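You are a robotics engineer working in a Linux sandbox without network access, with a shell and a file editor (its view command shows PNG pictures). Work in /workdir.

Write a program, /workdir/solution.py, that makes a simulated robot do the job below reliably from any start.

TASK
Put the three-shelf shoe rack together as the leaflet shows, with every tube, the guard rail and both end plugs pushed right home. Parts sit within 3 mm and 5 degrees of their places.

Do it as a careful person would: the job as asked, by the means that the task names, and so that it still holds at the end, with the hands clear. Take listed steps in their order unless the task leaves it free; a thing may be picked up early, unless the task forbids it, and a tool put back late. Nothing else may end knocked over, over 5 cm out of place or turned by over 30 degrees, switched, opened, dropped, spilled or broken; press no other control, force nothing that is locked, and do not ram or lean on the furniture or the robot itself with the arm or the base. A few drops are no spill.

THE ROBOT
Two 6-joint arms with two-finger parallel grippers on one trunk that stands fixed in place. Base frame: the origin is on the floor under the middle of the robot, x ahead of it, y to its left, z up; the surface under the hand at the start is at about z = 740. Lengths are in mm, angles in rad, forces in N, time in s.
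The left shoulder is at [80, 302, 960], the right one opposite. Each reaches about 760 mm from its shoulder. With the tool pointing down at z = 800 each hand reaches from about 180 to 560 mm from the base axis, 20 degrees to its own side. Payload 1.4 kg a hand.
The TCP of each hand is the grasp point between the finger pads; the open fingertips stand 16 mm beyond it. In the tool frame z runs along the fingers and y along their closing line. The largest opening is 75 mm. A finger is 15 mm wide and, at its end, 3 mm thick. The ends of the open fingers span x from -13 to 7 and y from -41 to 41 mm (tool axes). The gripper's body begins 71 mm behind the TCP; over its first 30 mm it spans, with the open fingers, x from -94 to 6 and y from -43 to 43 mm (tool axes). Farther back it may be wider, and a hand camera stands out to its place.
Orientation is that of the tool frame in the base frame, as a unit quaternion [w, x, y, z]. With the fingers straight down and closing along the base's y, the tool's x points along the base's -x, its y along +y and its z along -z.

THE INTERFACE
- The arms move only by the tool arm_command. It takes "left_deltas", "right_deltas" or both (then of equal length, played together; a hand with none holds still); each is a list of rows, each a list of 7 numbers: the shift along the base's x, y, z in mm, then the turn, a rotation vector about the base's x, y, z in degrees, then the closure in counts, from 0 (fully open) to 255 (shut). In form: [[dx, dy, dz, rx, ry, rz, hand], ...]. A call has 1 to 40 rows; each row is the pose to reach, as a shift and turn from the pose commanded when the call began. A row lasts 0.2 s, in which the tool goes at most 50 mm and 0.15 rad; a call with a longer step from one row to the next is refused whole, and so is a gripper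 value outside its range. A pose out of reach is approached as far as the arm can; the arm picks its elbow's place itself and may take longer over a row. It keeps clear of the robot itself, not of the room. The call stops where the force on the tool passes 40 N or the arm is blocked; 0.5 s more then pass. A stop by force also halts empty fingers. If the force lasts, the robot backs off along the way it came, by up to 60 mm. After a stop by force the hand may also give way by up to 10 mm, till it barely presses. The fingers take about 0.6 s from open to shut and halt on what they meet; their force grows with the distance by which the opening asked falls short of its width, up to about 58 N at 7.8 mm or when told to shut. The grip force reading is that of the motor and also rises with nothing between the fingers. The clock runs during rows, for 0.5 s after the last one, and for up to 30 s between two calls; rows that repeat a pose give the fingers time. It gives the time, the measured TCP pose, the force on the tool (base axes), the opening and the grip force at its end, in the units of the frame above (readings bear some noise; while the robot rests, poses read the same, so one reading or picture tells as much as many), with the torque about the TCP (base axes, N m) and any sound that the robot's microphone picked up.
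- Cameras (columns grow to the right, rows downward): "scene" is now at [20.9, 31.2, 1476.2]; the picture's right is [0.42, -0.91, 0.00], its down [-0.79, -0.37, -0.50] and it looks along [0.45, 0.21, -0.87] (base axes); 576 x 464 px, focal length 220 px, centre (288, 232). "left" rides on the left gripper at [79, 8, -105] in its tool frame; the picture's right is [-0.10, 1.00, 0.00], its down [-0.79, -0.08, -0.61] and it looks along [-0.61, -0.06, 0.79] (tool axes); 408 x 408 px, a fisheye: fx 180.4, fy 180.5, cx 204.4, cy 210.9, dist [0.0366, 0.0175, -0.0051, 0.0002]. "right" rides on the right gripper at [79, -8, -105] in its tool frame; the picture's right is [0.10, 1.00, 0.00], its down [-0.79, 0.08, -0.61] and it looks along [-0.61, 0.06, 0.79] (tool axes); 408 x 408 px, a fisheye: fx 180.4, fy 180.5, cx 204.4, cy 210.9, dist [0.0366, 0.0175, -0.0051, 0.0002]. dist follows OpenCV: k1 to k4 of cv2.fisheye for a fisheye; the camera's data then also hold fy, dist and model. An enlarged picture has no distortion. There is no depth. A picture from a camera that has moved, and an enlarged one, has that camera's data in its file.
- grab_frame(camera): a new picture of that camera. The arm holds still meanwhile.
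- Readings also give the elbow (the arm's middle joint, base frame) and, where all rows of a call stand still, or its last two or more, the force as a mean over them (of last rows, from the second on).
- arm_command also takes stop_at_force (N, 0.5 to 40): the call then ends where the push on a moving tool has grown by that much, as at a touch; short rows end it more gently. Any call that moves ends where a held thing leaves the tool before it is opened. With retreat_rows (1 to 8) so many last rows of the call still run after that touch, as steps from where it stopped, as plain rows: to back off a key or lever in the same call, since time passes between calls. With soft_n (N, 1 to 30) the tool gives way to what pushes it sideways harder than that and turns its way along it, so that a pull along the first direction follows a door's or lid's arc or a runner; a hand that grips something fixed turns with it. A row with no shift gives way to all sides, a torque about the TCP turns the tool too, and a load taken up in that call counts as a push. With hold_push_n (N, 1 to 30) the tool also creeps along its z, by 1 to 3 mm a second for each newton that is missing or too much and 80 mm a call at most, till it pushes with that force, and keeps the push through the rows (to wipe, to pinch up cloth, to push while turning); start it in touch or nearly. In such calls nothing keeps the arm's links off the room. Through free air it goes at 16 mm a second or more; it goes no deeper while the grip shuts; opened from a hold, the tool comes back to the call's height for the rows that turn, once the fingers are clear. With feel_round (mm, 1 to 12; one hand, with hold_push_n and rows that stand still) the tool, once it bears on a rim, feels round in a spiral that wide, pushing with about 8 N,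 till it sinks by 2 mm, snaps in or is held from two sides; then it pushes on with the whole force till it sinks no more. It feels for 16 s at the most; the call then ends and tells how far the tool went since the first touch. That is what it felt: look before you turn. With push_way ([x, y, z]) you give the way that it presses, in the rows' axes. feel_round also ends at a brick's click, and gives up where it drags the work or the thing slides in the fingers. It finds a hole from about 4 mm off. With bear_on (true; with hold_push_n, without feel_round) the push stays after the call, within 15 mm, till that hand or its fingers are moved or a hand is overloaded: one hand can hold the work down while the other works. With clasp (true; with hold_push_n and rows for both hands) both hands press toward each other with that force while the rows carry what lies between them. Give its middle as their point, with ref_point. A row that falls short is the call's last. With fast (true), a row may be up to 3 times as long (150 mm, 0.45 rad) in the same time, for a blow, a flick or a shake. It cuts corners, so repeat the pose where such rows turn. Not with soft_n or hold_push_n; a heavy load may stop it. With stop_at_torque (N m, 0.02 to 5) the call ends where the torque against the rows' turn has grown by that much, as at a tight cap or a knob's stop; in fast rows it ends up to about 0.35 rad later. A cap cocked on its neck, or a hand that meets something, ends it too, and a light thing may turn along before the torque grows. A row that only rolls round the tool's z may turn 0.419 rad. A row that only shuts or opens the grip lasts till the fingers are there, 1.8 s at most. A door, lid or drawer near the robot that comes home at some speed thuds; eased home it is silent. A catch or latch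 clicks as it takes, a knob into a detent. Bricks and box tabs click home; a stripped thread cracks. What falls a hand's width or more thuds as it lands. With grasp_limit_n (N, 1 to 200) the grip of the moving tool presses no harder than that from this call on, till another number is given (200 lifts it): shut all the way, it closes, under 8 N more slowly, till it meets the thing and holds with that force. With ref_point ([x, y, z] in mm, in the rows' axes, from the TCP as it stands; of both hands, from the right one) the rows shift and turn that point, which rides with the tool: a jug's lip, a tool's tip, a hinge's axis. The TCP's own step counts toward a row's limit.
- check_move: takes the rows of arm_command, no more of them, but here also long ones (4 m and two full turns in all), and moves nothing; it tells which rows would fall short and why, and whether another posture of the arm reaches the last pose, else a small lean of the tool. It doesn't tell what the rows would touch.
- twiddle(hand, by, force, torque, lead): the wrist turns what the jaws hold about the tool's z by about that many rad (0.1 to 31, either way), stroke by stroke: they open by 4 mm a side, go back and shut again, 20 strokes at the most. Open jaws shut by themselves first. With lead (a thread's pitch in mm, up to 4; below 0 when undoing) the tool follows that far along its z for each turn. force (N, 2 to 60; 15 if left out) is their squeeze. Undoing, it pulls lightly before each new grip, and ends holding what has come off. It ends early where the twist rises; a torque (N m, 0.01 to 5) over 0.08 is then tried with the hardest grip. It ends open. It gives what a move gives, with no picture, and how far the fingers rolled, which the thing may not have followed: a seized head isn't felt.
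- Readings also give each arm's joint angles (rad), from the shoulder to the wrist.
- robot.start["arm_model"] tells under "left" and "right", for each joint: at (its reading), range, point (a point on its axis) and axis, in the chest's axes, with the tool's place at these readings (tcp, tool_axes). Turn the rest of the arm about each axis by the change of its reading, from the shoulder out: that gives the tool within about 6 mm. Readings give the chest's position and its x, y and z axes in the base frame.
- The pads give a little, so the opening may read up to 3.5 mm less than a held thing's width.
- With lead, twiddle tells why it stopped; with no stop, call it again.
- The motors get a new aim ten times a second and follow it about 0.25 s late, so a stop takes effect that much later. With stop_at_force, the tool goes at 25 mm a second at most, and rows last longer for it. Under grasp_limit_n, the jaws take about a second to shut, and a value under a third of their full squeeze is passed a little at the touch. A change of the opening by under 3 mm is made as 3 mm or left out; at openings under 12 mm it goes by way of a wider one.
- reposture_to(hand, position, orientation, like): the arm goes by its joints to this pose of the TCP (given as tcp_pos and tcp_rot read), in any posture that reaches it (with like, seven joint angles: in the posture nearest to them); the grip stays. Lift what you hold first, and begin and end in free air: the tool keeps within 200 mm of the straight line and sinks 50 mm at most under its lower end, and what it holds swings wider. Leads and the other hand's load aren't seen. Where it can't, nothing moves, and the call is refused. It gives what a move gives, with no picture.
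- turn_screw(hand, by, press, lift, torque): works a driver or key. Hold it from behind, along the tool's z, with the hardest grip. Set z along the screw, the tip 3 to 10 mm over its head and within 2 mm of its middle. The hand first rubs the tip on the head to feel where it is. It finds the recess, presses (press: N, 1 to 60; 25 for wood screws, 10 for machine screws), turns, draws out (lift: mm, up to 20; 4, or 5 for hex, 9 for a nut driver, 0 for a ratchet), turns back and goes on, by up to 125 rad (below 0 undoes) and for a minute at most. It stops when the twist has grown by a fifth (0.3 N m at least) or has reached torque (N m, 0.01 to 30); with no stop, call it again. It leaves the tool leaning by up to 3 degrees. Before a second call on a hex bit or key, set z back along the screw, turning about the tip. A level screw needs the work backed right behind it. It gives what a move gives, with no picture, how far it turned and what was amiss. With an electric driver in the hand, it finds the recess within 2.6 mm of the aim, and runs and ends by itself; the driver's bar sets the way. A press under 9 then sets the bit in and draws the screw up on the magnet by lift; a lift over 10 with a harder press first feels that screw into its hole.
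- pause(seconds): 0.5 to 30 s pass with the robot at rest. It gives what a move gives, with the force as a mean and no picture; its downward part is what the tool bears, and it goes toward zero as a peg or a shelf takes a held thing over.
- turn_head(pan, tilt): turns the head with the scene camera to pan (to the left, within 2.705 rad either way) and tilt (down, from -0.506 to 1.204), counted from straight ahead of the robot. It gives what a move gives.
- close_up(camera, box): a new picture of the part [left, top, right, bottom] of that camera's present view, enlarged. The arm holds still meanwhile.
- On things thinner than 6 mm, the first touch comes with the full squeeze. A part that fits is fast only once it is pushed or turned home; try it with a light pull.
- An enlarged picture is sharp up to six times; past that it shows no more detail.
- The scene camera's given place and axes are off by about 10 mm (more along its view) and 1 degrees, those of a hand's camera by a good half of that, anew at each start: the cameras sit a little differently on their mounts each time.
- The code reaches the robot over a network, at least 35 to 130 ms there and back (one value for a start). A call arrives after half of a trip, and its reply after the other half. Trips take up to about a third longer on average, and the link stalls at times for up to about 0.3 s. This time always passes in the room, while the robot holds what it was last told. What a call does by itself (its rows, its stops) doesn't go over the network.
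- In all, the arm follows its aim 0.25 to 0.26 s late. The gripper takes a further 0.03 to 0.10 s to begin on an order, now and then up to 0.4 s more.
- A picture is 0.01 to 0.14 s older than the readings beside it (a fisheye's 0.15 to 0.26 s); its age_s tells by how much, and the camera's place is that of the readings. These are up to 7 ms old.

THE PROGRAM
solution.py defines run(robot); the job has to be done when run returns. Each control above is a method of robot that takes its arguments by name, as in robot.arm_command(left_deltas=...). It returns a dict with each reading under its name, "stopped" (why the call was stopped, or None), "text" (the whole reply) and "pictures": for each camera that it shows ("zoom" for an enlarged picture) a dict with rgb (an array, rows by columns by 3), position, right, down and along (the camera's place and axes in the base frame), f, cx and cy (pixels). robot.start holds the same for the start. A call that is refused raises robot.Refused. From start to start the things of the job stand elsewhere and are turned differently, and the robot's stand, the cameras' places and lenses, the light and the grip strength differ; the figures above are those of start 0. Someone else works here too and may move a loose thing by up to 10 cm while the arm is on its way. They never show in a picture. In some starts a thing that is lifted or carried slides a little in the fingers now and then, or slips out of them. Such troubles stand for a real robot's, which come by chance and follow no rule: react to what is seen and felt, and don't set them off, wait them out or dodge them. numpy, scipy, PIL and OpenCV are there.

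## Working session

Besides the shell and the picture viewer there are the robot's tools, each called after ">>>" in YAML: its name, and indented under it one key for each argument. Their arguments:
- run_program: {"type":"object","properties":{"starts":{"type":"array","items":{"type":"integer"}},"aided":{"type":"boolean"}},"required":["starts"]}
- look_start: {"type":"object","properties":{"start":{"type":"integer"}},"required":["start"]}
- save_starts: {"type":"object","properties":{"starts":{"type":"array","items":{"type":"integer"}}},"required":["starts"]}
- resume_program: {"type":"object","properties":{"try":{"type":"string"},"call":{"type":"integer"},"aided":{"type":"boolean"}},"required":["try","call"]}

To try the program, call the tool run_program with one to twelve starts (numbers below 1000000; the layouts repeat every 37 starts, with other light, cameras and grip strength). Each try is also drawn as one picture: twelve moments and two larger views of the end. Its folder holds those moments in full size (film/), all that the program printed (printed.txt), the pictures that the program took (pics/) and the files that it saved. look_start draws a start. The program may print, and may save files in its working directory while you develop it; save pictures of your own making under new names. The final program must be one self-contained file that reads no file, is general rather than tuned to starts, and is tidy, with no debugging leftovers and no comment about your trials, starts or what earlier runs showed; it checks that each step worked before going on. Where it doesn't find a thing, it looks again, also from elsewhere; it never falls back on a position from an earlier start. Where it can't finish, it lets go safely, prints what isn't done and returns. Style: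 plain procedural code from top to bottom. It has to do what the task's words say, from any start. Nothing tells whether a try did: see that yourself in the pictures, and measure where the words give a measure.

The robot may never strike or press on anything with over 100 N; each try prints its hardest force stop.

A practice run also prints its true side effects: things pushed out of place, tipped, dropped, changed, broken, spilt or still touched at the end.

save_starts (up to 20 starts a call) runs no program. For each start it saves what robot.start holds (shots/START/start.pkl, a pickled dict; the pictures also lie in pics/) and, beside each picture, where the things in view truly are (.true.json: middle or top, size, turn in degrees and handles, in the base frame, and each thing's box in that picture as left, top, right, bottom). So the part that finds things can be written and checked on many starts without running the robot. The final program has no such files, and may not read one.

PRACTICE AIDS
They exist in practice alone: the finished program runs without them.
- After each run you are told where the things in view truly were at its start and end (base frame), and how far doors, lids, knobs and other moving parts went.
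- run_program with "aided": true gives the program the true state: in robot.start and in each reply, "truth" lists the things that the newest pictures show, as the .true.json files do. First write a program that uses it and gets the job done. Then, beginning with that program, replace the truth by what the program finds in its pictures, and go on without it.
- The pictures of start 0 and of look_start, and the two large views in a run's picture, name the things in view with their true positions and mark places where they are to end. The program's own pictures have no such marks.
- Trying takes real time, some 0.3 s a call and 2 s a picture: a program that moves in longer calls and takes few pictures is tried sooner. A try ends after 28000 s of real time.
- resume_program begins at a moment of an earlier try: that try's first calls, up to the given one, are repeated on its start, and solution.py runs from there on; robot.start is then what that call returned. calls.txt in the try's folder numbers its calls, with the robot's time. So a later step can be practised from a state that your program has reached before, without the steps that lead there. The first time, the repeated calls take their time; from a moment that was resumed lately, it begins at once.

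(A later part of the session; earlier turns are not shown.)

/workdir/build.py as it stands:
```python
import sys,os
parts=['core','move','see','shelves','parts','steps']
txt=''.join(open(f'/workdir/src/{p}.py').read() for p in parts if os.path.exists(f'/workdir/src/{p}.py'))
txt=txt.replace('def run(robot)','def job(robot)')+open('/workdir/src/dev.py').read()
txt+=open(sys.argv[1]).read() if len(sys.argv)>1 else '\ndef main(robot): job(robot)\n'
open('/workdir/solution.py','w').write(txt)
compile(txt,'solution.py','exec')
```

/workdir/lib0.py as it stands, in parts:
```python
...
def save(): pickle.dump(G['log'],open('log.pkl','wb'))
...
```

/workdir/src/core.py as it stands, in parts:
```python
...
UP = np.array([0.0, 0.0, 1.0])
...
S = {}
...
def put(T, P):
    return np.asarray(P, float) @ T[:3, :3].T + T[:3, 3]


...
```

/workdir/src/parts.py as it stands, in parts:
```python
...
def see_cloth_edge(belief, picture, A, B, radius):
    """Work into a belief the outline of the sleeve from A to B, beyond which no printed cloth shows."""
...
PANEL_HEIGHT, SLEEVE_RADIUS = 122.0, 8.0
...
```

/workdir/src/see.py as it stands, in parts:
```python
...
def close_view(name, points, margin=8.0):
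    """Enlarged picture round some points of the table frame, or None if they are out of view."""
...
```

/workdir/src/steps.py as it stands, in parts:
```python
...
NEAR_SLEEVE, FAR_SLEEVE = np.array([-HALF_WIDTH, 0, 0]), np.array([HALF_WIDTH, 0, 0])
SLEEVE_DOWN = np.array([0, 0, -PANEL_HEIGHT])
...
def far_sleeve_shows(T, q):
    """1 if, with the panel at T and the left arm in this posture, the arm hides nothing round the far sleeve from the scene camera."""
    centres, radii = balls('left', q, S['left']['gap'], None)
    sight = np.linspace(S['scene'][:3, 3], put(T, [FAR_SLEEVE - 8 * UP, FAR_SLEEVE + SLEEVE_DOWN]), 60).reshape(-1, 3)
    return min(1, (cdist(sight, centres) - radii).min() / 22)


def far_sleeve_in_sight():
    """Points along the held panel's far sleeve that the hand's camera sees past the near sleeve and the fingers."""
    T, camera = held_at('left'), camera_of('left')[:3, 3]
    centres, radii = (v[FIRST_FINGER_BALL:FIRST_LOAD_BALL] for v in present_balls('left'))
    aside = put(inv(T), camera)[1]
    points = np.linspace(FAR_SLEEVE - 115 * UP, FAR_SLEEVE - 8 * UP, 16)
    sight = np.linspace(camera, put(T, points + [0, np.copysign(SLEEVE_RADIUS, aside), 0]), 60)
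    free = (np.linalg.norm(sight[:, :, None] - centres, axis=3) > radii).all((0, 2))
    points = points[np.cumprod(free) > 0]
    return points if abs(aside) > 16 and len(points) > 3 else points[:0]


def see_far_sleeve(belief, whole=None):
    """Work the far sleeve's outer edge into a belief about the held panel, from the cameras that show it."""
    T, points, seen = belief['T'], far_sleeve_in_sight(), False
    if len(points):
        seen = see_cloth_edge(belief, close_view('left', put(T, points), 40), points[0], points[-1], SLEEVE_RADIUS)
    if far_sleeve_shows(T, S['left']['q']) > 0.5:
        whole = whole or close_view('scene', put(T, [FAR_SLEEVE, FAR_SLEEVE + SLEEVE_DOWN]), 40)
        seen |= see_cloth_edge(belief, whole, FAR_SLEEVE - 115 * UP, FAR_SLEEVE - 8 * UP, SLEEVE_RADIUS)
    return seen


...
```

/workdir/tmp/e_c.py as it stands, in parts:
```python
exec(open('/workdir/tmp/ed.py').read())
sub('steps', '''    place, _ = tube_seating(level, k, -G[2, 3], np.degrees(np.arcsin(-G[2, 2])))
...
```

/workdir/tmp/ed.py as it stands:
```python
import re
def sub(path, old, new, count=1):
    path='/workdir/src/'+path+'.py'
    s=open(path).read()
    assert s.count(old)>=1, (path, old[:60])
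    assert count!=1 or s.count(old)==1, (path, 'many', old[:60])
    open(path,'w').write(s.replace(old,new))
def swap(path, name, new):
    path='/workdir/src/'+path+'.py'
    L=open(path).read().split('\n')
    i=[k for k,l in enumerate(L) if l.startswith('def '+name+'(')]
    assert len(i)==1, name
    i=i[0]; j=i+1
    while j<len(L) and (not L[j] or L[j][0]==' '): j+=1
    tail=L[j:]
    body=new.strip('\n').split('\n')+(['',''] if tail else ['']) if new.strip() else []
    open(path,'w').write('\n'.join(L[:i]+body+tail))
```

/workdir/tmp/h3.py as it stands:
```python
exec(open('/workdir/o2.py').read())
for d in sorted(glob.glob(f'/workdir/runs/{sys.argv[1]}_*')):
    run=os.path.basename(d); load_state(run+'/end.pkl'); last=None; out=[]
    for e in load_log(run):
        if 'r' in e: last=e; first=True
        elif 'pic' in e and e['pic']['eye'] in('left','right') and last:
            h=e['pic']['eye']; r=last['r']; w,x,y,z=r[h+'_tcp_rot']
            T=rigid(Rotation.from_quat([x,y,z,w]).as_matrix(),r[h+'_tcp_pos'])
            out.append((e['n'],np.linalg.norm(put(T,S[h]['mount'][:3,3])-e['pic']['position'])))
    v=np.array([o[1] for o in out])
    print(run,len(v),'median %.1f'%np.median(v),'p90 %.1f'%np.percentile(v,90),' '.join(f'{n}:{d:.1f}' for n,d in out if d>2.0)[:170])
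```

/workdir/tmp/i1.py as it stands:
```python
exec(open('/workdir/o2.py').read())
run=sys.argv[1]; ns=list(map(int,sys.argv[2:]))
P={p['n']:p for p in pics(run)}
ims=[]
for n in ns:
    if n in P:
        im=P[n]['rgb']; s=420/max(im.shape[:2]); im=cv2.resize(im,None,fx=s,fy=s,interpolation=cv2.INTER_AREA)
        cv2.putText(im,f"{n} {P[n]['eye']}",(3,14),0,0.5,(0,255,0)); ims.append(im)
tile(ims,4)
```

View /workdir/tmp/a.png

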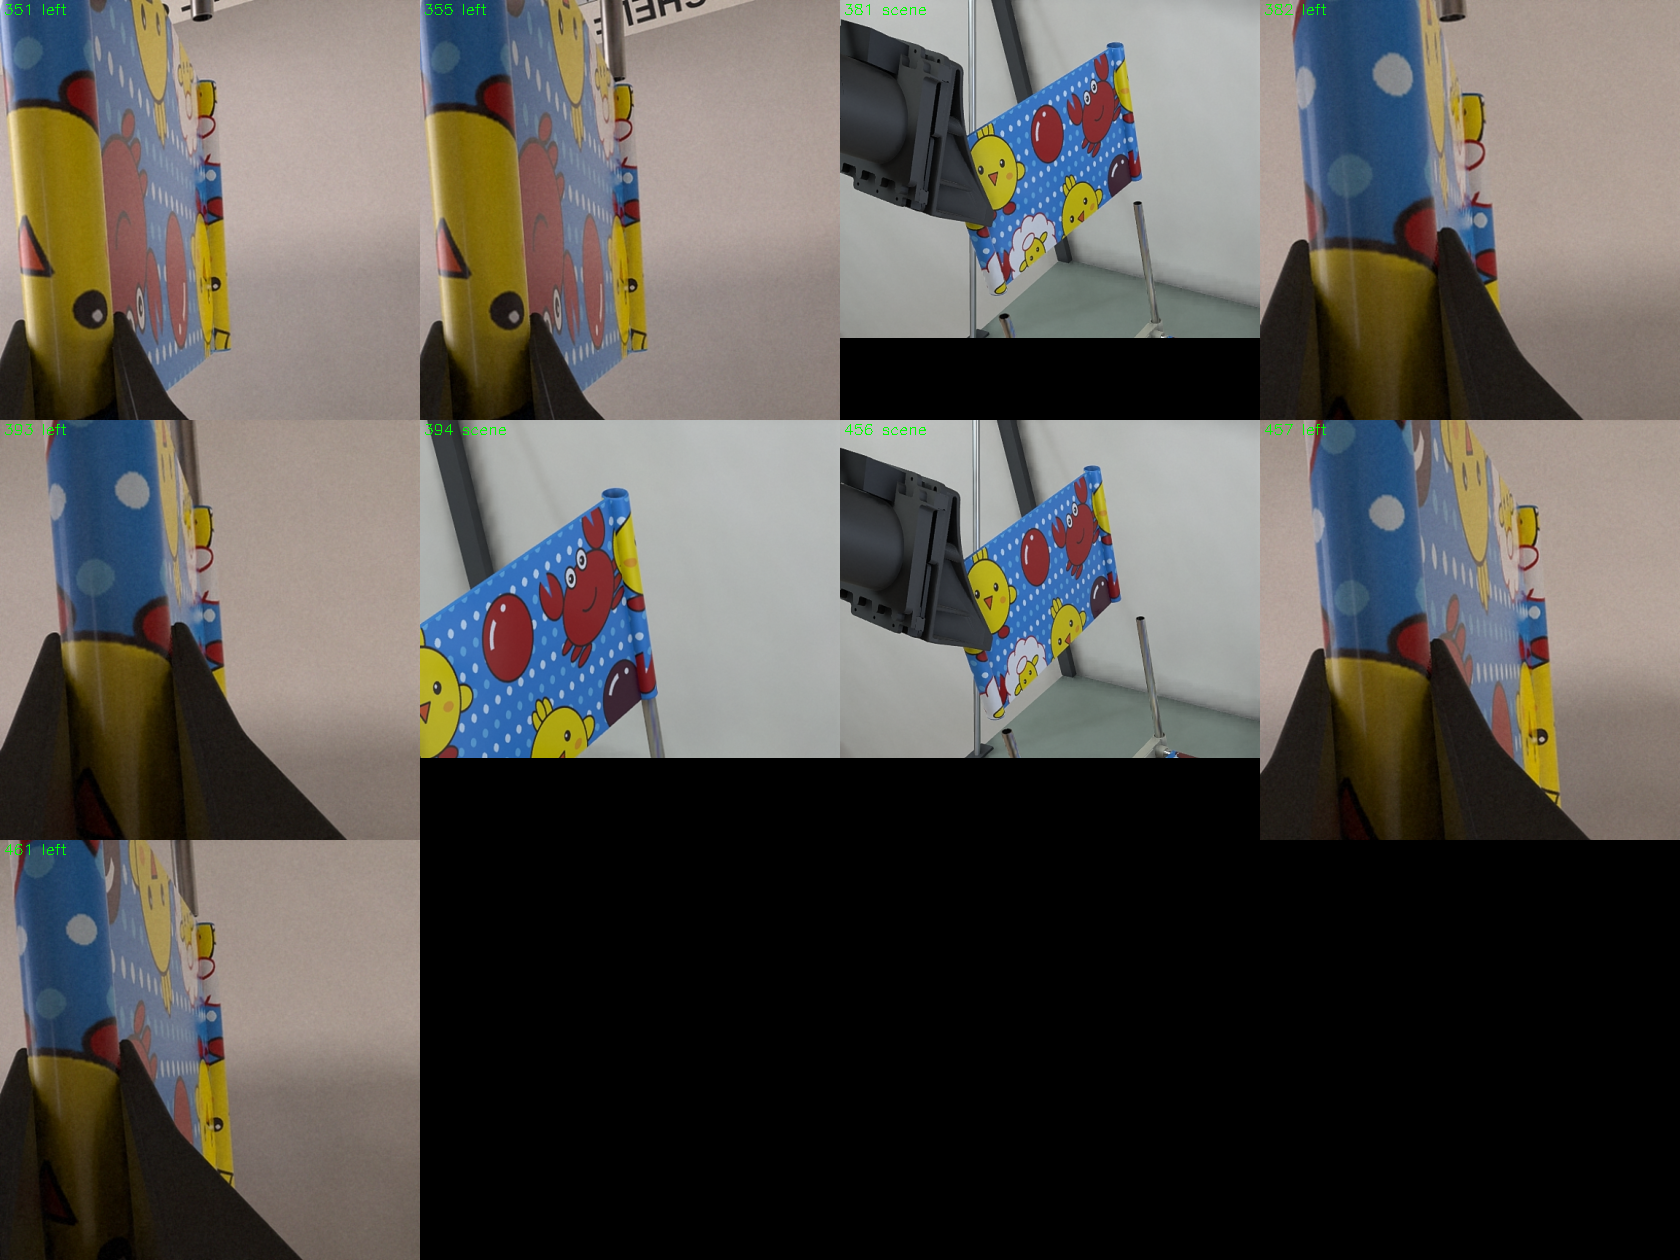

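```bash
cd /workdir && cat > tmp/e_d.py <<'EOF'
exec(open('/workdir/tmp/ed.py').read())
sub('steps', "    return points if abs(aside) > 16 and len(points) > 3 else points[:0]", "    return points if abs(aside) > 20 and len(points) > 8 else points[:0]")
swap('steps', 'see_far_sleeve', '''
def see_far_sleeve(belief, whole=None):
    """Work the far sleeve's outer edge into a belief about the held panel, from a camera that shows it."""
    T, points = belief['T'], far_sleeve_in_sight()
    if far_sleeve_shows(T, S['left']['q']) > 0.5:
        whole = whole or close_view('scene', put(T, [FAR_SLEEVE, FAR_SLEEVE + SLEEVE_DOWN]), 40)
        if see_cloth_edge(belief, whole, FAR_SLEEVE - 115 * UP, FAR_SLEEVE - 8 * UP, SLEEVE_RADIUS):
            return True
    return len(points) > 0 and see_cloth_edge(belief, close_view('left', put(T, points), 40), points[0], points[-1], SLEEVE_RADIUS)
''')
EOF
python3 tmp/e_d.py && python3 build.py
```

```text
(no output)
```

>>> run_program:
  starts: [20,21,22,23,24,25,26,27,28]

```text
start 20: the program ran to its end; ended at 1052 s after 554 calls; force stops 0; side effects: none; picture: runs/048_start20/film.png
truly, at the start (base frame, mm): printed rack shelf middle [595.0, 340.0, 759.0], turned -90.0 degrees; printed rack shelf middle [500.0, 750.0, 759.0], turned 0.0 degrees; printed rack shelf middle [465.0, -61.0, 759.0], turned -1.0 degrees; upright rack tube middle [359.0, 294.0, 833.0], turned -90.0 degrees; upright rack tube middle [359.0, 243.0, 833.0], turned -90.0 degrees; upright rack tube middle [359.0, 191.0, 833.0], turned -90.0 degrees; upright rack tube middle [359.0, 138.0, 833.0], turned -90.0 degrees; upright rack tube middle [415.0, 294.0, 833.0], turned -90.0 degrees; upright rack tube middle [415.0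, 242.0, 833.0], turned -90.0 degrees; upright rack tube middle [415.0, 191.0, 833.0], turned -90.0 degrees; upright rack tube middle [415.0, 138.0, 833.0], turned -90.0 degrees; stiff rack panel middle [309.0, 465.0, 812.0], turned -90.0 degrees; stiff rack panel middle [346.0, 465.0, 812.0], turned -90.0 degrees; stiff rack panel middle [383.0, 465.0, 812.0], turned -90.0 degrees; stiff rack panel middle [420.0, 465.0, 812.0], turned -90.0 degrees; rack end plug middle [309.0, 260.0, 766.0], turned -90.0 degrees
truly, at the end (base frame, mm): printed rack shelf middle [579.0, 299.0, 759.0], turned -91.0 degrees; printed rack shelf middle [579.0, 299.0, 926.0], turned -91.0 degrees; printed rack shelf middle [578.0, 300.0, 1093.0], turned -91.0 degrees; upright rack tube middle [468.0, 513.0, 1009.0], turned -65.0 degrees; stiff rack panel middle [583.0, 510.0, 839.0], turned 179.0 degrees; stiff rack panel middle [582.0, 512.0, 1006.0], turned 179.0 degrees; stiff rack panel middle [576.0, 88.0, 1006.0], turned 179.0 degrees; stiff rack panel middle [576.0, 87.0, 839.0], turned 179.0 degrees; rack end plug middle [468.0, 513.0, 1110.0], turned -35.0 degrees; rack end plug middle [461.0, 90.0, 1110.0], turned -76.0 degrees; bent guard rail middle [692.0, 298.0, 1134.0], turned -91.0 degrees; small red t-shirt middle [471.0, -315.0, 776.0], its own corners (two of the hem, then the upper outer ends) [[475.0, -394.0, 745.0], [467.0, -322.0, 745.0], [569.0, -266.0, 745.0], [394.0, -370.0, 745.0]], the middle of its top edge [494.0, -231.0, 749.0], 20% lying open; washing basket middle [480.0, -318.0, 785.0], turned 0.0 degrees
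The rack is put together.

start 21: the program ran to its end; ended at 1057 s after 575 calls; force stops 0; side effects: none; picture: runs/048_start21/film.png
truly, at the start (base frame, mm): printed rack shelf middle [595.0, 340.0, 759.0], turned -90.0 degrees; printed rack shelf middle [500.0, 750.0, 759.0], turned 0.0 degrees; printed rack shelf middle [497.0, -60.0, 759.0], turned 1.0 degrees; upright rack tube middle [359.0, 294.0, 833.0], turned -90.0 degrees; upright rack tube middle [359.0, 243.0, 833.0], turned -90.0 degrees; upright rack tube middle [359.0, 191.0, 833.0], turned -90.0 degrees; upright rack tube middle [359.0, 138.0, 833.0], turned -90.0 degrees; upright rack tube middle [415.0, 294.0, 833.0], turned -90.0 degrees; upright rack tube middle [415.0, 242.0, 833.0], turned -90.0 degrees; upright rack tube middle [415.0, 191.0, 833.0], turned -90.0 degrees; upright rack tube middle [415.0, 138.0, 833.0], turned -90.0 degrees; stiff rack panel middle [309.0, 465.0, 812.0], turned -90.0 degrees; stiff rack panel middle [346.0, 465.0, 812.0], turned -90.0 degrees; stiff rack panel middle [383.0, 465.0, 812.0], turned -90.0 degrees; stiff rack panel middle [420.0, 465.0, 812.0], turned -90.0 degrees; rack end plug middle [309.0, 260.0, 766.0], turned -90.0 degrees
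truly, at the end (base frame, mm): printed rack shelf middle [590.0, 295.0, 759.0], turned -91.0 degrees; printed rack shelf middle [591.0, 295.0, 926.0], turned -91.0 degrees; printed rack shelf middle [591.0, 296.0, 1093.0], turned -91.0 degrees; stiff rack panel middle [594.0, 507.0, 839.0], turned 179.0 degrees; stiff rack panel middle [594.0, 507.0, 1006.0], turned 179.0 degrees; stiff rack panel middle [587.0, 84.0, 1006.0], turned 179.0 degrees; stiff rack panel middle [587.0, 84.0, 839.0], turned 179.0 degrees; rack end plug middle [481.0, 509.0, 1110.0], turned -19.0 degrees; rack end plug middle [473.0, 86.0, 1110.0], turned -64.0 degrees; bent guard rail middle [705.0, 294.0, 1134.0], turned -91.0 degrees; small red t-shirt middle [471.0, -315.0, 776.0], its own corners (two of the hem, then the upper outer ends) [[475.0, -394.0, 745.0], [467.0, -322.0, 745.0], [569.0, -266.0, 745.0], [394.0, -370.0, 745.0]], the middle of its top edge [494.0, -231.0, 749.0], 20% lying open; washing basket middle [480.0, -318.0, 785.0], turned 0.0 degrees
The rack is put together.

start 22: the program ran to its end; ended at 1045 s after 540 calls; force stops 0; side effects: none; picture: runs/048_start22/film.png
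truly, at the start (base frame, mm): printed rack shelf middle [595.0, 340.0, 759.0], turned -90.0 degrees; printed rack shelf middle [548.0, 777.0, 759.0], turned -2.0 degrees; printed rack shelf middle [500.0, -70.0, 759.0], turned 0.0 degrees; upright rack tube middle [359.0, 294.0, 833.0], turned -90.0 degrees; upright rack tube middle [359.0, 243.0, 833.0], turned -90.0 degrees; upright rack tube middle [359.0, 191.0, 833.0], turned -90.0 degrees; upright rack tube middle [359.0, 138.0, 833.0], turned -90.0 degrees; upright rack tube middle [415.0, 294.0, 833.0], turned -90.0 degrees; upright rack tube middle [415.0, 242.0, 833.0], turned -90.0 degrees; upright rack tube middle [415.0, 191.0, 833.0], turned -90.0 degrees; upright rack tube middle [415.0, 138.0, 833.0], turned -90.0 degrees; stiff rack panel middle [309.0, 465.0, 812.0], turned -90.0 degrees; stiff rack panel middle [346.0, 465.0, 812.0], turned -90.0 degrees; stiff rack panel middle [383.0, 465.0, 812.0], turned -90.0 degrees; stiff rack panel middle [420.0, 465.0, 812.0], turned -90.0 degrees; rack end plug middle [309.0, 260.0, 766.0], turned -90.0 degrees
truly, at the end (base frame, mm): printed rack shelf middle [586.0, 294.0, 759.0], turned -92.0 degrees; printed rack shelf middle [586.0, 294.0, 926.0], turned -92.0 degrees; printed rack shelf middle [585.0, 294.0, 1093.0], turned -93.0 degrees; stiff rack panel middle [595.0, 505.0, 839.0], turned 178.0 degrees; stiff rack panel middle [595.0, 506.0, 1006.0], turned 178.0 degrees; stiff rack panel middle [576.0, 83.0, 1006.0], turned 178.0 degrees; stiff rack panel middle [577.0, 82.0, 839.0], turned 178.0 degrees; rack end plug middle [462.0, 88.0, 1110.0], turned -67.0 degrees; rack end plug middle [481.0, 511.0, 1110.0], turned -18.0 degrees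; bent guard rail middle [699.0, 289.0, 1134.0], turned -93.0 degrees; small red t-shirt middle [471.0, -315.0, 776.0], its own corners (two of the hem, then the upper outer ends) [[475.0, -394.0, 745.0], [467.0, -322.0, 745.0], [569.0, -266.0, 745.0], [394.0, -370.0, 745.0]], the middle of its top edge [494.0, -231.0, 749.0], 20% lying open; washing basket middle [480.0, -318.0, 785.0], turned 0.0 degrees; rack parts board middle [345.0, 340.0, 759.0], turned -90.0 degrees
The rack is put together.

start 23: the program ran to its end; ended at 26 s after 22 calls; force stops 0; side effects: none; picture: runs/048_start23/film.png
truly, at the start (base frame, mm): printed rack shelf middle [501.0, 351.0, 759.0], turned -90.0 degrees; printed rack shelf middle [404.0, 760.0, 759.0], turned 0.0 degrees; printed rack shelf middle [384.0, -66.0, 759.0], turned -1.0 degrees; upright rack tube middle [259.0, 294.0, 833.0], turned -90.0 degrees; upright rack tube middle [259.0, 243.0, 833.0], turned -90.0 degrees; upright rack tube middle [259.0, 191.0, 833.0], turned -90.0 degrees; upright rack tube middle [259.0, 139.0, 833.0], turned -90.0 degrees; upright rack tube middle [315.0, 294.0, 833.0], turned -90.0 degrees; upright rack tube middle [315.0, 242.0, 833.0], turned -90.0 degrees; upright rack tube middle [315.0, 191.0, 833.0], turned -90.0 degrees; upright rack tube middle [315.0, 138.0, 833.0], turned -90.0 degrees; stiff rack panel middle [209.0, 465.0, 812.0], turned -90.0 degrees; stiff rack panel middle [246.0, 466.0, 812.0], turned -90.0 degrees; stiff rack panel middle [283.0, 465.0, 812.0], turned -90.0 degrees; stiff rack panel middle [320.0, 465.0, 812.0], turned -90.0 degrees; rack end plug middle [209.0, 260.0, 766.0], turned -90.0 degrees
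truly, at the end (base frame, mm): printed rack shelf middle [501.0, 351.0, 759.0], turned -90.0 degrees; printed rack shelf middle [404.0, 760.0, 759.0], turned 0.0 degrees; printed rack shelf middle [384.0, -66.0, 759.0], turned -1.0 degrees; upright rack tube middle [259.0, 294.0, 833.0], turned -90.0 degrees; upright rack tube middle [259.0, 243.0, 833.0], turned -90.0 degrees; upright rack tube middle [259.0, 191.0, 833.0], turned -90.0 degrees; upright rack tube middle [259.0, 139.0, 833.0], turned -90.0 degrees; upright rack tube middle [315.0, 294.0, 833.0], turned -90.0 degrees; upright rack tube middle [315.0, 242.0, 833.0], turned -90.0 degrees; upright rack tube middle [315.0, 191.0, 833.0], turned -90.0 degrees; upright rack tube middle [315.0, 138.0, 833.0], turned -90.0 degrees; stiff rack panel middle [209.0, 465.0, 812.0], turned -90.0 degrees; stiff rack panel middle [246.0, 466.0, 812.0], turned -90.0 degrees; stiff rack panel middle [283.0, 465.0, 812.0], turned -90.0 degrees; stiff rack panel middle [320.0, 465.0, 812.0], turned -90.0 degrees; rack end plug middle [209.0, 260.0, 766.0], turned -90.0 degrees
Stopped, as not all parts are to be seen. Not done: the base shelf, the lower tubes, the lower panels, the middle shelf, the upper tubes, the upper panels, the top shelf, the guard rail, the end plugs.

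start 24: the program ran to its end; ended at 1000 s after 531 calls; force stops 0; side effects: none; picture: runs/048_start24/film.png
truly, at the start (base frame, mm): printed rack shelf middle [595.0, 345.0, 759.0], turned -91.0 degrees; printed rack shelf middle [507.0, 756.0, 759.0], turned -1.0 degrees; printed rack shelf middle [500.0, -70.0, 759.0], turned 0.0 degrees; upright rack tube middle [363.0, 293.0, 833.0], turned -90.0 degrees; upright rack tube middle [363.0, 241.0, 833.0], turned -90.0 degrees; upright rack tube middle [363.0, 189.0, 833.0], turned -90.0 degrees; upright rack tube middle [364.0, 137.0, 833.0], turned -90.0 degrees; upright rack tube middle [419.0, 293.0, 833.0], turned -90.0 degrees; upright rack tube middle [419.0, 241.0, 833.0], turned -90.0 degrees; upright rack tube middle [419.0, 189.0, 833.0], turned -90.0 degrees; upright rack tube middle [420.0, 137.0, 833.0], turned -90.0 degrees; stiff rack panel middle [311.0, 463.0, 812.0], turned -90.0 degrees; stiff rack panel middle [348.0, 463.0, 812.0], turned -90.0 degrees; stiff rack panel middle [385.0, 463.0, 812.0], turned -90.0 degrees; stiff rack panel middle [422.0, 464.0, 812.0], turned -90.0 degrees; rack end plug middle [313.0, 258.0, 766.0], turned -90.0 degrees
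truly, at the end (base frame, mm): printed rack shelf middle [584.0, 287.0, 759.0], turned -91.0 degrees; printed rack shelf middle [584.0, 287.0, 926.0], turned -91.0 degrees; printed rack shelf middle [584.0, 287.0, 1093.0], turned -91.0 degrees; upright rack tube middle [475.0, 501.0, 1009.0], turned -65.0 degrees; stiff rack panel middle [588.0, 498.0, 839.0], turned 179.0 degrees; stiff rack panel middle [588.0, 499.0, 1006.0], turned 179.0 degrees; stiff rack panel middle [579.0, 76.0, 1006.0], turned 179.0 degrees; stiff rack panel middle [580.0, 75.0, 839.0], turned 179.0 degrees; rack end plug middle [466.0, 78.0, 1110.0], turned -65.0 degrees; rack end plug middle [475.0, 501.0, 1110.0], turned -23.0 degrees; bent guard rail middle [698.0, 284.0, 1134.0], turned -91.0 degrees; small red t-shirt middle [471.0, -315.0, 776.0], its own corners (two of the hem, then the upper outer ends) [[475.0, -394.0, 745.0], [467.0, -322.0, 745.0], [569.0, -266.0, 745.0], [394.0, -370.0, 745.0]], the middle of its top edge [494.0, -231.0, 749.0], 20% lying open; washing basket middle [480.0, -318.0, 785.0], turned 0.0 degrees; rack parts board middle [348.0, 338.0, 759.0], turned -90.0 degrees
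The rack is put together.

start 25: the program ran to its end; ended at 553 s after 343 calls; force stops 0; side effects: none; picture: runs/048_start25/film.png
truly, at the start (base frame, mm): printed rack shelf middle [658.0, 362.0, 759.0], turned -89.0 degrees; printed rack shelf middle [553.0, 770.0, 759.0], turned 1.0 degrees; printed rack shelf middle [565.0, -58.0, 759.0], turned 0.0 degrees; upright rack tube middle [409.0, 294.0, 833.0], turned -90.0 degrees; upright rack tube middle [409.0, 243.0, 833.0], turned -90.0 degrees; upright rack tube middle [409.0, 191.0, 833.0], turned -90.0 degrees; upright rack tube middle [409.0, 138.0, 833.0], turned -90.0 degrees; upright rack tube middle [465.0, 294.0, 833.0], turned -90.0 degrees; upright rack tube middle [465.0, 242.0, 833.0], turned -90.0 degrees; upright rack tube middle [465.0, 191.0, 833.0], turned -90.0 degrees; upright rack tube middle [465.0, 138.0, 833.0], turned -90.0 degrees; stiff rack panel middle [359.0, 465.0, 812.0], turned -90.0 degrees; stiff rack panel middle [396.0, 465.0, 812.0], turned -90.0 degrees; stiff rack panel middle [433.0, 465.0, 812.0], turned -90.0 degrees; stiff rack panel middle [470.0, 465.0, 812.0], turned -90.0 degrees; rack end plug middle [359.0, 260.0, 766.0], turned -90.0 degrees
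truly, at the end (base frame, mm): printed rack shelf middle [636.0, 298.0, 759.0], turned -89.0 degrees; printed rack shelf middle [636.0, 298.0, 926.0], turned -89.0 degrees; printed rack shelf middle [565.0, -58.0, 759.0], turned 0.0 degrees; upright rack tube middle [409.0, 191.0, 833.0], turned -90.0 degrees; upright rack tube middle [411.0, 138.0, 833.0], turned -89.0 degrees; upright rack tube middle [520.0, 508.0, 842.0], turned -3.0 degrees; upright rack tube middle [465.0, 191.0, 833.0], turned -90.0 degrees; upright rack tube middle [465.0, 138.0, 833.0], turned -90.0 degrees; stiff rack panel middle [634.0, 510.0, 839.0], turned -179.0 degrees; stiff rack panel middle [396.0, 465.0, 812.0], turned -90.0 degrees; stiff rack panel middle [433.0, 465.0, 812.0], turned -90.0 degrees; stiff rack panel middle [639.0, 86.0, 839.0], turned -179.0 degrees; rack end plug middle [359.0, 180.0, 766.0], turned -90.0 degrees; bent guard rail middle [321.0, 340.0, 792.0], turned -90.0 degrees; small red t-shirt middle [521.0, -315.0, 776.0], its own corners (two of the hem, then the upper outer ends) [[525.0, -394.0, 745.0], [517.0, -322.0, 745.0], [619.0, -266.0, 745.0], [444.0, -370.0, 745.0]], the middle of its top edge [544.0, -231.0, 749.0], 20% lying open
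Stopped, as the left hand cannot reach [ 751.   71. 1091.]. Not done: the upper tubes, the upper panels, the top shelf, the guard rail, the end plugs.

start 26: the program ran to its end; ended at 1065 s after 570 calls; force stops 0; side effects: none; picture: runs/048_start26/film.png
truly, at the start (base frame, mm): printed rack shelf middle [603.0, 346.0, 759.0], turned -90.0 degrees; printed rack shelf middle [511.0, 757.0, 759.0], turned 0.0 degrees; printed rack shelf middle [500.0, -70.0, 759.0], turned 0.0 degrees; upright rack tube middle [359.0, 294.0, 833.0], turned -90.0 degrees; upright rack tube middle [359.0, 243.0, 833.0], turned -90.0 degrees; upright rack tube middle [359.0, 191.0, 833.0], turned -90.0 degrees; upright rack tube middle [359.0, 138.0, 833.0], turned -90.0 degrees; upright rack tube middle [415.0, 294.0, 833.0], turned -90.0 degrees; upright rack tube middle [415.0, 242.0, 833.0], turned -90.0 degrees; upright rack tube middle [415.0, 191.0, 833.0], turned -90.0 degrees; upright rack tube middle [415.0, 138.0, 833.0], turned -90.0 degrees; stiff rack panel middle [309.0, 465.0, 812.0], turned -90.0 degrees; stiff rack panel middle [346.0, 465.0, 812.0], turned -90.0 degrees; stiff rack panel middle [383.0, 465.0, 812.0], turned -90.0 degrees; stiff rack panel middle [420.0, 465.0, 812.0], turned -90.0 degrees; rack end plug middle [309.0, 260.0, 766.0], turned -90.0 degrees
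truly, at the end (base frame, mm): printed rack shelf middle [588.0, 305.0, 759.0], turned -89.0 degrees; printed rack shelf middle [589.0, 305.0, 926.0], turned -89.0 degrees; printed rack shelf middle [590.0, 305.0, 1093.0], turned -89.0 degrees; stiff rack panel middle [586.0, 516.0, 839.0], turned -179.0 degrees; stiff rack panel middle [586.0, 516.0, 1006.0], turned -179.0 degrees; stiff rack panel middle [592.0, 93.0, 1006.0], turned -179.0 degrees; stiff rack panel middle [591.0, 93.0, 839.0], turned -179.0 degrees; rack end plug middle [472.0, 514.0, 1110.0], turned -35.0 degrees; rack end plug middle [479.0, 92.0, 1110.0], turned -62.0 degrees; bent guard rail middle [703.0, 306.0, 1134.0], turned -89.0 degrees; small red t-shirt middle [471.0, -315.0, 776.0], its own corners (two of the hem, then the upper outer ends) [[475.0, -394.0, 745.0], [467.0, -322.0, 745.0], [569.0, -266.0, 745.0], [394.0, -370.0, 745.0]], the middle of its top edge [494.0, -231.0, 749.0], 20% lying open; washing basket middle [480.0, -318.0, 785.0], turned 0.0 degrees
The rack is put together.

start 27: the program ran to its end; ended at 137 s after 127 calls; force stops 0; side effects: none; picture: runs/048_start27/film.png
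truly, at the start (base frame, mm): printed rack shelf middle [658.0, 354.0, 759.0], turned -92.0 degrees; printed rack shelf middle [579.0, 767.0, 759.0], turned -2.0 degrees; printed rack shelf middle [550.0, -70.0, 759.0], turned 0.0 degrees; upright rack tube middle [409.0, 298.0, 833.0], turned -93.0 degrees; upright rack tube middle [407.0, 247.0, 833.0], turned -93.0 degrees; upright rack tube middle [404.0, 195.0, 833.0], turned -93.0 degrees; upright rack tube middle [401.0, 143.0, 833.0], turned -93.0 degrees; upright rack tube middle [465.0, 295.0, 833.0], turned -93.0 degrees; upright rack tube middle [462.0, 243.0, 833.0], turned -93.0 degrees; upright rack tube middle [459.0, 192.0, 833.0], turned -93.0 degrees; upright rack tube middle [456.0, 140.0, 833.0], turned -93.0 degrees; stiff rack panel middle [369.0, 472.0, 812.0], turned -93.0 degrees; stiff rack panel middle [406.0, 470.0, 812.0], turned -93.0 degrees; stiff rack panel middle [443.0, 467.0, 812.0], turned -93.0 degrees; stiff rack panel middle [480.0, 465.0, 812.0], turned -93.0 degrees; rack end plug middle [357.0, 267.0, 766.0], turned -93.0 degrees
truly, at the end (base frame, mm): printed rack shelf middle [658.0, 354.0, 759.0], turned -92.0 degrees; printed rack shelf middle [579.0, 767.0, 759.0], turned -2.0 degrees; printed rack shelf middle [550.0, -70.0, 759.0], turned 0.0 degrees; upright rack tube middle [409.0, 298.0, 833.0], turned -93.0 degrees; upright rack tube middle [407.0, 247.0, 833.0], turned -93.0 degrees; upright rack tube middle [404.0, 195.0, 833.0], turned -93.0 degrees; upright rack tube middle [401.0, 143.0, 833.0], turned -93.0 degrees; upright rack tube middle [465.0, 295.0, 833.0], turned -93.0 degrees; upright rack tube middle [462.0, 243.0, 833.0], turned -93.0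 degrees; upright rack tube middle [459.0, 192.0, 833.0], turned -93.0 degrees; upright rack tube middle [456.0, 140.0, 833.0], turned -93.0 degrees; stiff rack panel middle [369.0, 472.0, 812.0], turned -93.0 degrees; stiff rack panel middle [406.0, 470.0, 812.0], turned -93.0 degrees; stiff rack panel middle [443.0, 467.0, 812.0], turned -93.0 degrees; stiff rack panel middle [480.0, 465.0, 812.0], turned -93.0 degrees; rack end plug middle [353.0, 187.0, 766.0], turned -93.0 degrees
Stopped, as no grip on the base shelf is within reach. Not done: the base shelf, the lower tubes, the lower panels, the middle shelf, the upper tubes, the upper panels, the top shelf, the guard rail, the end plugs.

start 28: the program ran to its end; ended at 1034 s after 561 calls; force stops 0; side effects: none; picture: runs/048_start28/film.png
truly, at the start (base frame, mm): printed rack shelf middle [595.0, 340.0, 759.0], turned -90.0 degrees; printed rack shelf middle [500.0, 750.0, 759.0], turned 0.0 degrees; printed rack shelf middle [486.0, -64.0, 759.0], turned 0.0 degrees; upright rack tube middle [358.0, 300.0, 833.0], turned -92.0 degrees; upright rack tube middle [357.0, 249.0, 833.0], turned -92.0 degrees; upright rack tube middle [355.0, 197.0, 833.0], turned -92.0 degrees; upright rack tube middle [354.0, 145.0, 833.0], turned -92.0 degrees; upright rack tube middle [414.0, 299.0, 833.0], turned -92.0 degrees; upright rack tube middle [413.0, 247.0, 833.0], turned -92.0 degrees; upright rack tube middle [411.0, 195.0, 833.0], turned -92.0 degrees; upright rack tube middle [410.0, 143.0, 833.0], turned -92.0 degrees; stiff rack panel middle [313.0, 472.0, 812.0], turned -92.0 degrees; stiff rack panel middle [350.0, 471.0, 812.0], turned -92.0 degrees; stiff rack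 panel middle [387.0, 470.0, 812.0], turned -92.0 degrees; stiff rack panel middle [424.0, 469.0, 812.0], turned -92.0 degrees; rack end plug middle [307.0, 267.0, 766.0], turned -92.0 degrees
truly, at the end (base frame, mm): printed rack shelf middle [586.0, 300.0, 759.0], turned -92.0 degrees; printed rack shelf middle [586.0, 300.0, 926.0], turned -92.0 degrees; printed rack shelf middle [586.0, 299.0, 1093.0], turned -92.0 degrees; stiff rack panel middle [593.0, 511.0, 839.0], turned 178.0 degrees; stiff rack panel middle [593.0, 511.0, 1006.0], turned 178.0 degrees; stiff rack panel middle [579.0, 88.0, 1006.0], turned 178.0 degrees; stiff rack panel middle [580.0, 88.0, 839.0], turned 178.0 degrees; rack end plug middle [465.0, 91.0, 1110.0], turned -80.0 degrees; rack end plug middle [478.0, 514.0, 1110.0], turned -23.0 degrees; bent guard rail middle [700.0, 295.0, 1134.0], turned -92.0 degrees; small red t-shirt middle [471.0, -315.0, 776.0], its own corners (two of the hem, then the upper outer ends) [[475.0, -394.0, 745.0], [467.0, -322.0, 745.0], [569.0, -266.0, 745.0], [394.0, -370.0, 745.0]], the middle of its top edge [494.0, -231.0, 749.0], 20% lying open; washing basket middle [480.0, -318.0, 785.0], turned 0.0 degrees
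The rack is put together.
```

```bash
cd /workdir; for s in 20 21 22 23 24 25 26 27 28; do echo "== $s"; grep "MISHAP\|failed\|  !\|Traceback\|STOP" runs/048_start$s/trace.txt | cut -c1-200 | head -8; done; python3 tmp/h3.py 048 2>&1 | tail -12 | cut -c1-200; grep -v "see_shelf\|missed by\|locate" runs/048_start25/trace.txt | grep "base\|plan\|CHECK\| off " | cut -c1-220; grep "base\| off " runs/048_start27/trace.txt | head -4 | cut -c1-220; cat runs/048_start23/trace.txt | head -12 | cut -c1-200
```

```text
== 20
== 21
[132 228s] MISHAP the rack has been moved
== 22
== 23
[22 25s] STOP not all parts are to be seen
== 24
== 25
[280 502s] MISHAP the left hand cannot reach [ 752.   72. 1091.]
[292 508s] MISHAP the left hand cannot reach [ 751.   71. 1091.]
[303 508s] MISHAP the left hand cannot reach [ 751.   71. 1091.]
[314 508s] MISHAP the left hand cannot reach [ 751.   71. 1091.]
[325 508s] MISHAP the left hand cannot reach [ 751.   71. 1091.]
[336 508s] MISHAP the left hand cannot reach [ 751.   71. 1091.]
[336 508s] STOP the left hand cannot reach [ 751.   71. 1091.]
== 26
[131 238s] MISHAP the rack has been moved
[168 296s] MISHAP the rack has been moved
== 27
[62 108s] MISHAP no grip on the base shelf is within reach
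[75 108s] MISHAP no grip on the base shelf is within reach
[88 108s] MISHAP no grip on the base shelf is within reach
[101 108s] MISHAP no grip on the base shelf is within reach
[114 108s] MISHAP no grip on the base shelf is within reach
[127 108s] MISHAP no grip on the base shelf is within reach
[127 108s] STOP no grip on the base shelf is within reach
== 28
[154 265s] MISHAP the rack has been moved
    r = func(a, **kwargs)
    result = _quantile(arr,
                       quantiles=q,
    ...<2 lines>...
                       out=out,
                       weights=wgt)
    slices_having_nans = np.isnan(arr[-1, ...])
                                  ~~~^^^^^^^^^
IndexError: index -1 is out of bounds for axis 0 with size 0
[62 102s] left off [ 0.41  0.69  0.06 -1.98  1.59 -1.33] mount [1.77 4.26 1.9 ] [0.53 0.11 0.18] foot [-8.74  4.23 -0.06] [-0.11 -0.93 -0.32]
[62 102s] right off [-0.    0.38  0.12 -0.33  0.73 -0.52] mount [ 1.94 -0.47 -4.43] [-0.37  0.12  0.02] foot [-4.18  4.9   0.95] [-0.06 -0.46 -0.01]
[62 102s] CHECK ready at call 62 real 140
[63 102s] base [657.83 366.11 778.    -0.     0.    -1.55] [623.88 304.23 778.     0.     0.    -1.57] grip [211.4    0.    -7.    -1.82   1.82   0.66] 0.01
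[78 130s] CHECK base_shelf at call 78 real 168
[78 130s] plan tube 0 3 (53, 20) 0.63
[100 173s] plan tube 0 2 (32, 60) 0.85
[124 217s] plan tube 0 1 (53, 15) 0.70
[149 265s] plan tube 0 0 (32, 50) 0.82
[175 307s] CHECK lower_tubes at call 175 real 351
[177 307s] plan panel 2 55.00 -11.00 [-115.65    0.3   -10.75] 0.13
[211 368s] plan panel 2 50.00 0.00 [-114.1    0.   -13. ] 0.95
[242 422s] CHECK lower_panels at call 242 real 496
[270 480s] CHECK middle_shelf at call 270 real 561
[270 480s] plan tube 1 3 (32, 5) -0.31
[61 108s] left off [-0.97  0.74  0.36 -0.56 -1.14  1.32] mount [-3.03  3.34 -4.85] [ 0.14 -0.55 -0.45] foot [ 2.26  6.85 -0.06] [ 0.13 -0.96  0.87]
[61 108s] right off [0.6  0.46 0.23 3.12 0.86 0.11] mount [-3.84 -7.96  4.15] [-0.09 -0.02  0.1 ] foot [31.78  5.05 -1.44] [-0.03 -0.61  0.83]
[62 108s] base [659.8  374.5  778.     0.     0.    -1.59] [631.12 308.61 778.     0.     0.    -1.57] grip [211.4    0.    -7.    -1.82   1.82   0.66] -0.00
[62 108s] MISHAP no grip on the base shelf is within reach
[0 0s]   tight route [8] 6 12 1035 [12.64 12.64]
[1 5s]   tight route [8] 137 517 1186 [12.78 25.27]
[22 25s] STOP not all parts are to be seen
```

```bash
cd /workdir && cat tmp/f11.py
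```

```text
# plans of all steps in four layouts (x shift against start 7)
exec(open('/workdir/o2.py').read())
import time
class Done(Exception): pass
def stop(*a): raise Done
lift_shelf=grip=stop
def see_rack(): return 0
def see_loose_shelf(n): return 0
def see_standing_rail(): return 0
what=sys.argv[1]
for dx in [int(a) for a in sys.argv[2:]] or (50,0,-50,-100):
    load_state('041_start42/ready.pkl'); DEV['trace']=[]
    for h,hd in (('left',80),('right',0)): S[h]['q']=reach(h,radial(h,hd,270,1060,55))
    for kind in ('panels','tubes','loose','rack'): S[kind]=[shift(x=dx)@T for T in S[kind]]
    S['rail']=shift(x=dx)@S['rail']; S['board']=np.array(S['board'])+[dx,dx,0,0]; S['work']=np.array(S['work'])+[dx,dx,0,0]
    pl=base_place()
    if pl is not None: S['rack']=[pl]
    map_things(); print('layout',dx,S['rack'][0][:2,3])
    def attempt(tag,f,*a):
        t=time.time(); DEV['trace']=[]; r=None
        try: r=f(*a)
        except Failed as e: note('FAILED',e)
        except Done: pass
        if tag in what: print('  ',tag,round(time.time()-t,1),*[l[7:] for l in DEV['trace']])
        return r
    for level in (0,1):
        for k in [k for end in ends_from_right(level) for k in end_sockets(level, end)[::-1]]:
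            r=attempt('t',plan_tube,level,k) if 't' in what else None
            del S['tubes'][r[0] if r else int(np.argmax([T[1,3] for T in S['tubes']]))]; S['posts'].append((level,k)); map_things()
        for end in ends_from_right(level):
            r=attempt('p',plan_panel,panel_seat(level,end)) if 'p' in what else None
            del S['panels'][r[0] if r else 0]; S['walls'].append((level,end)); map_things()
        seat=shelf_seat(level+1)
        if 's' in what: attempt('s',take_shelf,shift(z=SOCKET_DEPTH+30)@seat,seat)
        S['rack'].append(seat); del S['loose'][0]; map_things()
    seat=rail_seat(far_sockets())
    if 'r' in what: attempt('r',take_rail,shift(z=34)@seat,seat)
    S['rail']=None; S['guard']=seat; map_things()
    if 'g' in what:
      for y in (180,260):
        for end in ends_from_right(2): attempt('g',plan_plug,shift(*put(S['true'],[309+dx,y,778])),socket(2,end_sockets(2,end)[0]))
```

```bash
cd /workdir && for r in 21:132 26:131 28:154; do s=${r%:*}; n=${r#*:}; echo "== $s"; awk -v n=$n '{k=substr($1,2)+0} k>=n-24 && k<=n+2' runs/048_start$s/trace.txt | grep -v "plan\|there" | cut -c1-170; done
```

```text
== 21
[111 192s] see_shelf 48 [577.9  291.04 778.    -0.     0.   -90.22]
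[113 192s] tube sight 0.94 [ 0.47 -0.77  0.  ]|left sides 2.5 s1|left end 3.6 s0|scene sides 2.0 s0|scene end 2.8 s0 turn [ 0.17  1.44 -0.01] moved [-3.65  1.5  -1.61] sd
[116 199s] insert [ 0.25 -0.63 -0.91] [  0.99  -1.12 -13.12]
[117 201s]   deeper [  8.43  -5.03 -20.59]
[132 228s] see_shelf 86 [581.44 288.94 778.    -0.     0.   -89.2 ]
[132 228s] MISHAP the rack has been moved
[134 235s] see_shelf 89 [581.47 288.91 778.    -0.     0.   -89.2 ]
== 26
[110 201s] see_shelf 41 [572.13 304.54 778.    -0.     0.   -89.54]
[112 201s] tube sight 0.92 [ 0.99 -1.14  0.  ]|left sides 2.4 s0|left end 3.0 s0|scene sides 1.8 s2|scene end 2.2 s0 turn [0.48 1.42 0.  ] moved [-2.48  1.41 -0.54] sd [0
[115 208s] insert [ 0.26  0.49 -0.99] [  1.33  -0.37 -15.51]
[116 210s]   deeper [  8.62  -3.9  -19.63]
[131 238s] see_shelf 90 [575.55 302.71 778.     0.     0.   -88.52]
[131 238s] MISHAP the rack has been moved
[133 245s] see_shelf 89 [575.44 302.71 778.     0.     0.   -88.52]
== 28
[133 228s] see_shelf 89 [575.98 296.11 778.    -0.     0.   -90.12]
[135 228s] tube sight 0.87 [0.19 0.17 0.  ]|left sides 1.0 s5|left end 1.9 s1|scene sides 1.7 s6|scene end 2.0 s0 turn [0.64 1.98 0.  ] moved [-3.55  0.06 -0.86] sd [1.  
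[139 237s] insert [-0.28 -0.24 -1.33] [  1.17  -0.84 -11.7 ]
[140 239s]   deeper [  8.65   2.37 -18.74]
[154 265s] see_shelf 91 [580.76 299.3  778.    -0.    -0.   -90.91]
[154 265s] MISHAP the rack has been moved
[156 272s] see_shelf 85 [580.79 299.31 778.    -0.     0.   -90.92]
```

```bash
cd /workdir
ls runs/048_start23/pics | head -30; python3 tmp/i1.py 048_start23 3 4 7 8 11 12 15 16
```

```text
000_left.json
000_left.png
000_right.json
000_right.png
000_scene.json
000_scene.png
005_scene.json
005_scene.png
006_scene.json
006_scene.png
007_zoom.json
007_zoom.png
009_scene.json
009_scene.png
010_scene.json
010_scene.png
011_zoom.json
011_zoom.png
013_scene.json
013_scene.png
014_scene.json
014_scene.png
015_zoom.json
015_zoom.png
017_scene.json
017_scene.png
018_scene.json
018_scene.png
019_zoom.json
019_zoom.png
```

View /workdir/runs/048_start23/film.png

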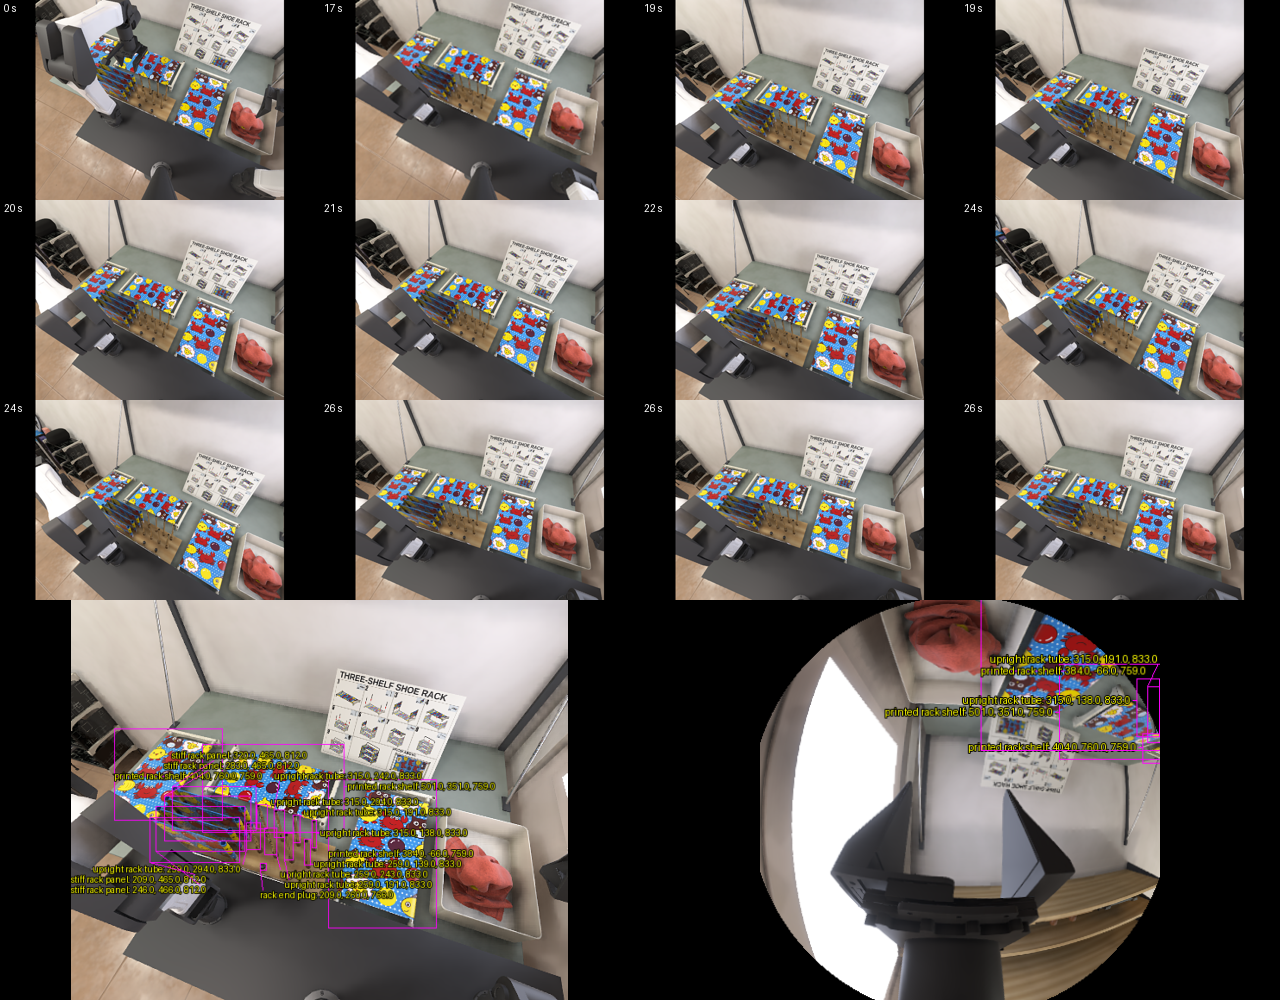

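```bash
cd /workdir && python3 -c "
from PIL import Image
a=Image.open('runs/048_start23/pics/006_scene.png').crop((60,140,480,440)).resize((1260,900),Image.LANCZOS); a.save('tmp/a.png')
b=Image.open('runs/048_start23/pics/007_zoom.png'); print(b.size); b.save('tmp/b.png')"; ls shots | tr '\n' ' '
```

```text
(576, 464)
0 1 10 11 12 13 14 15 16 17 18 19 2 3 4 5 6 7 8 9 
```

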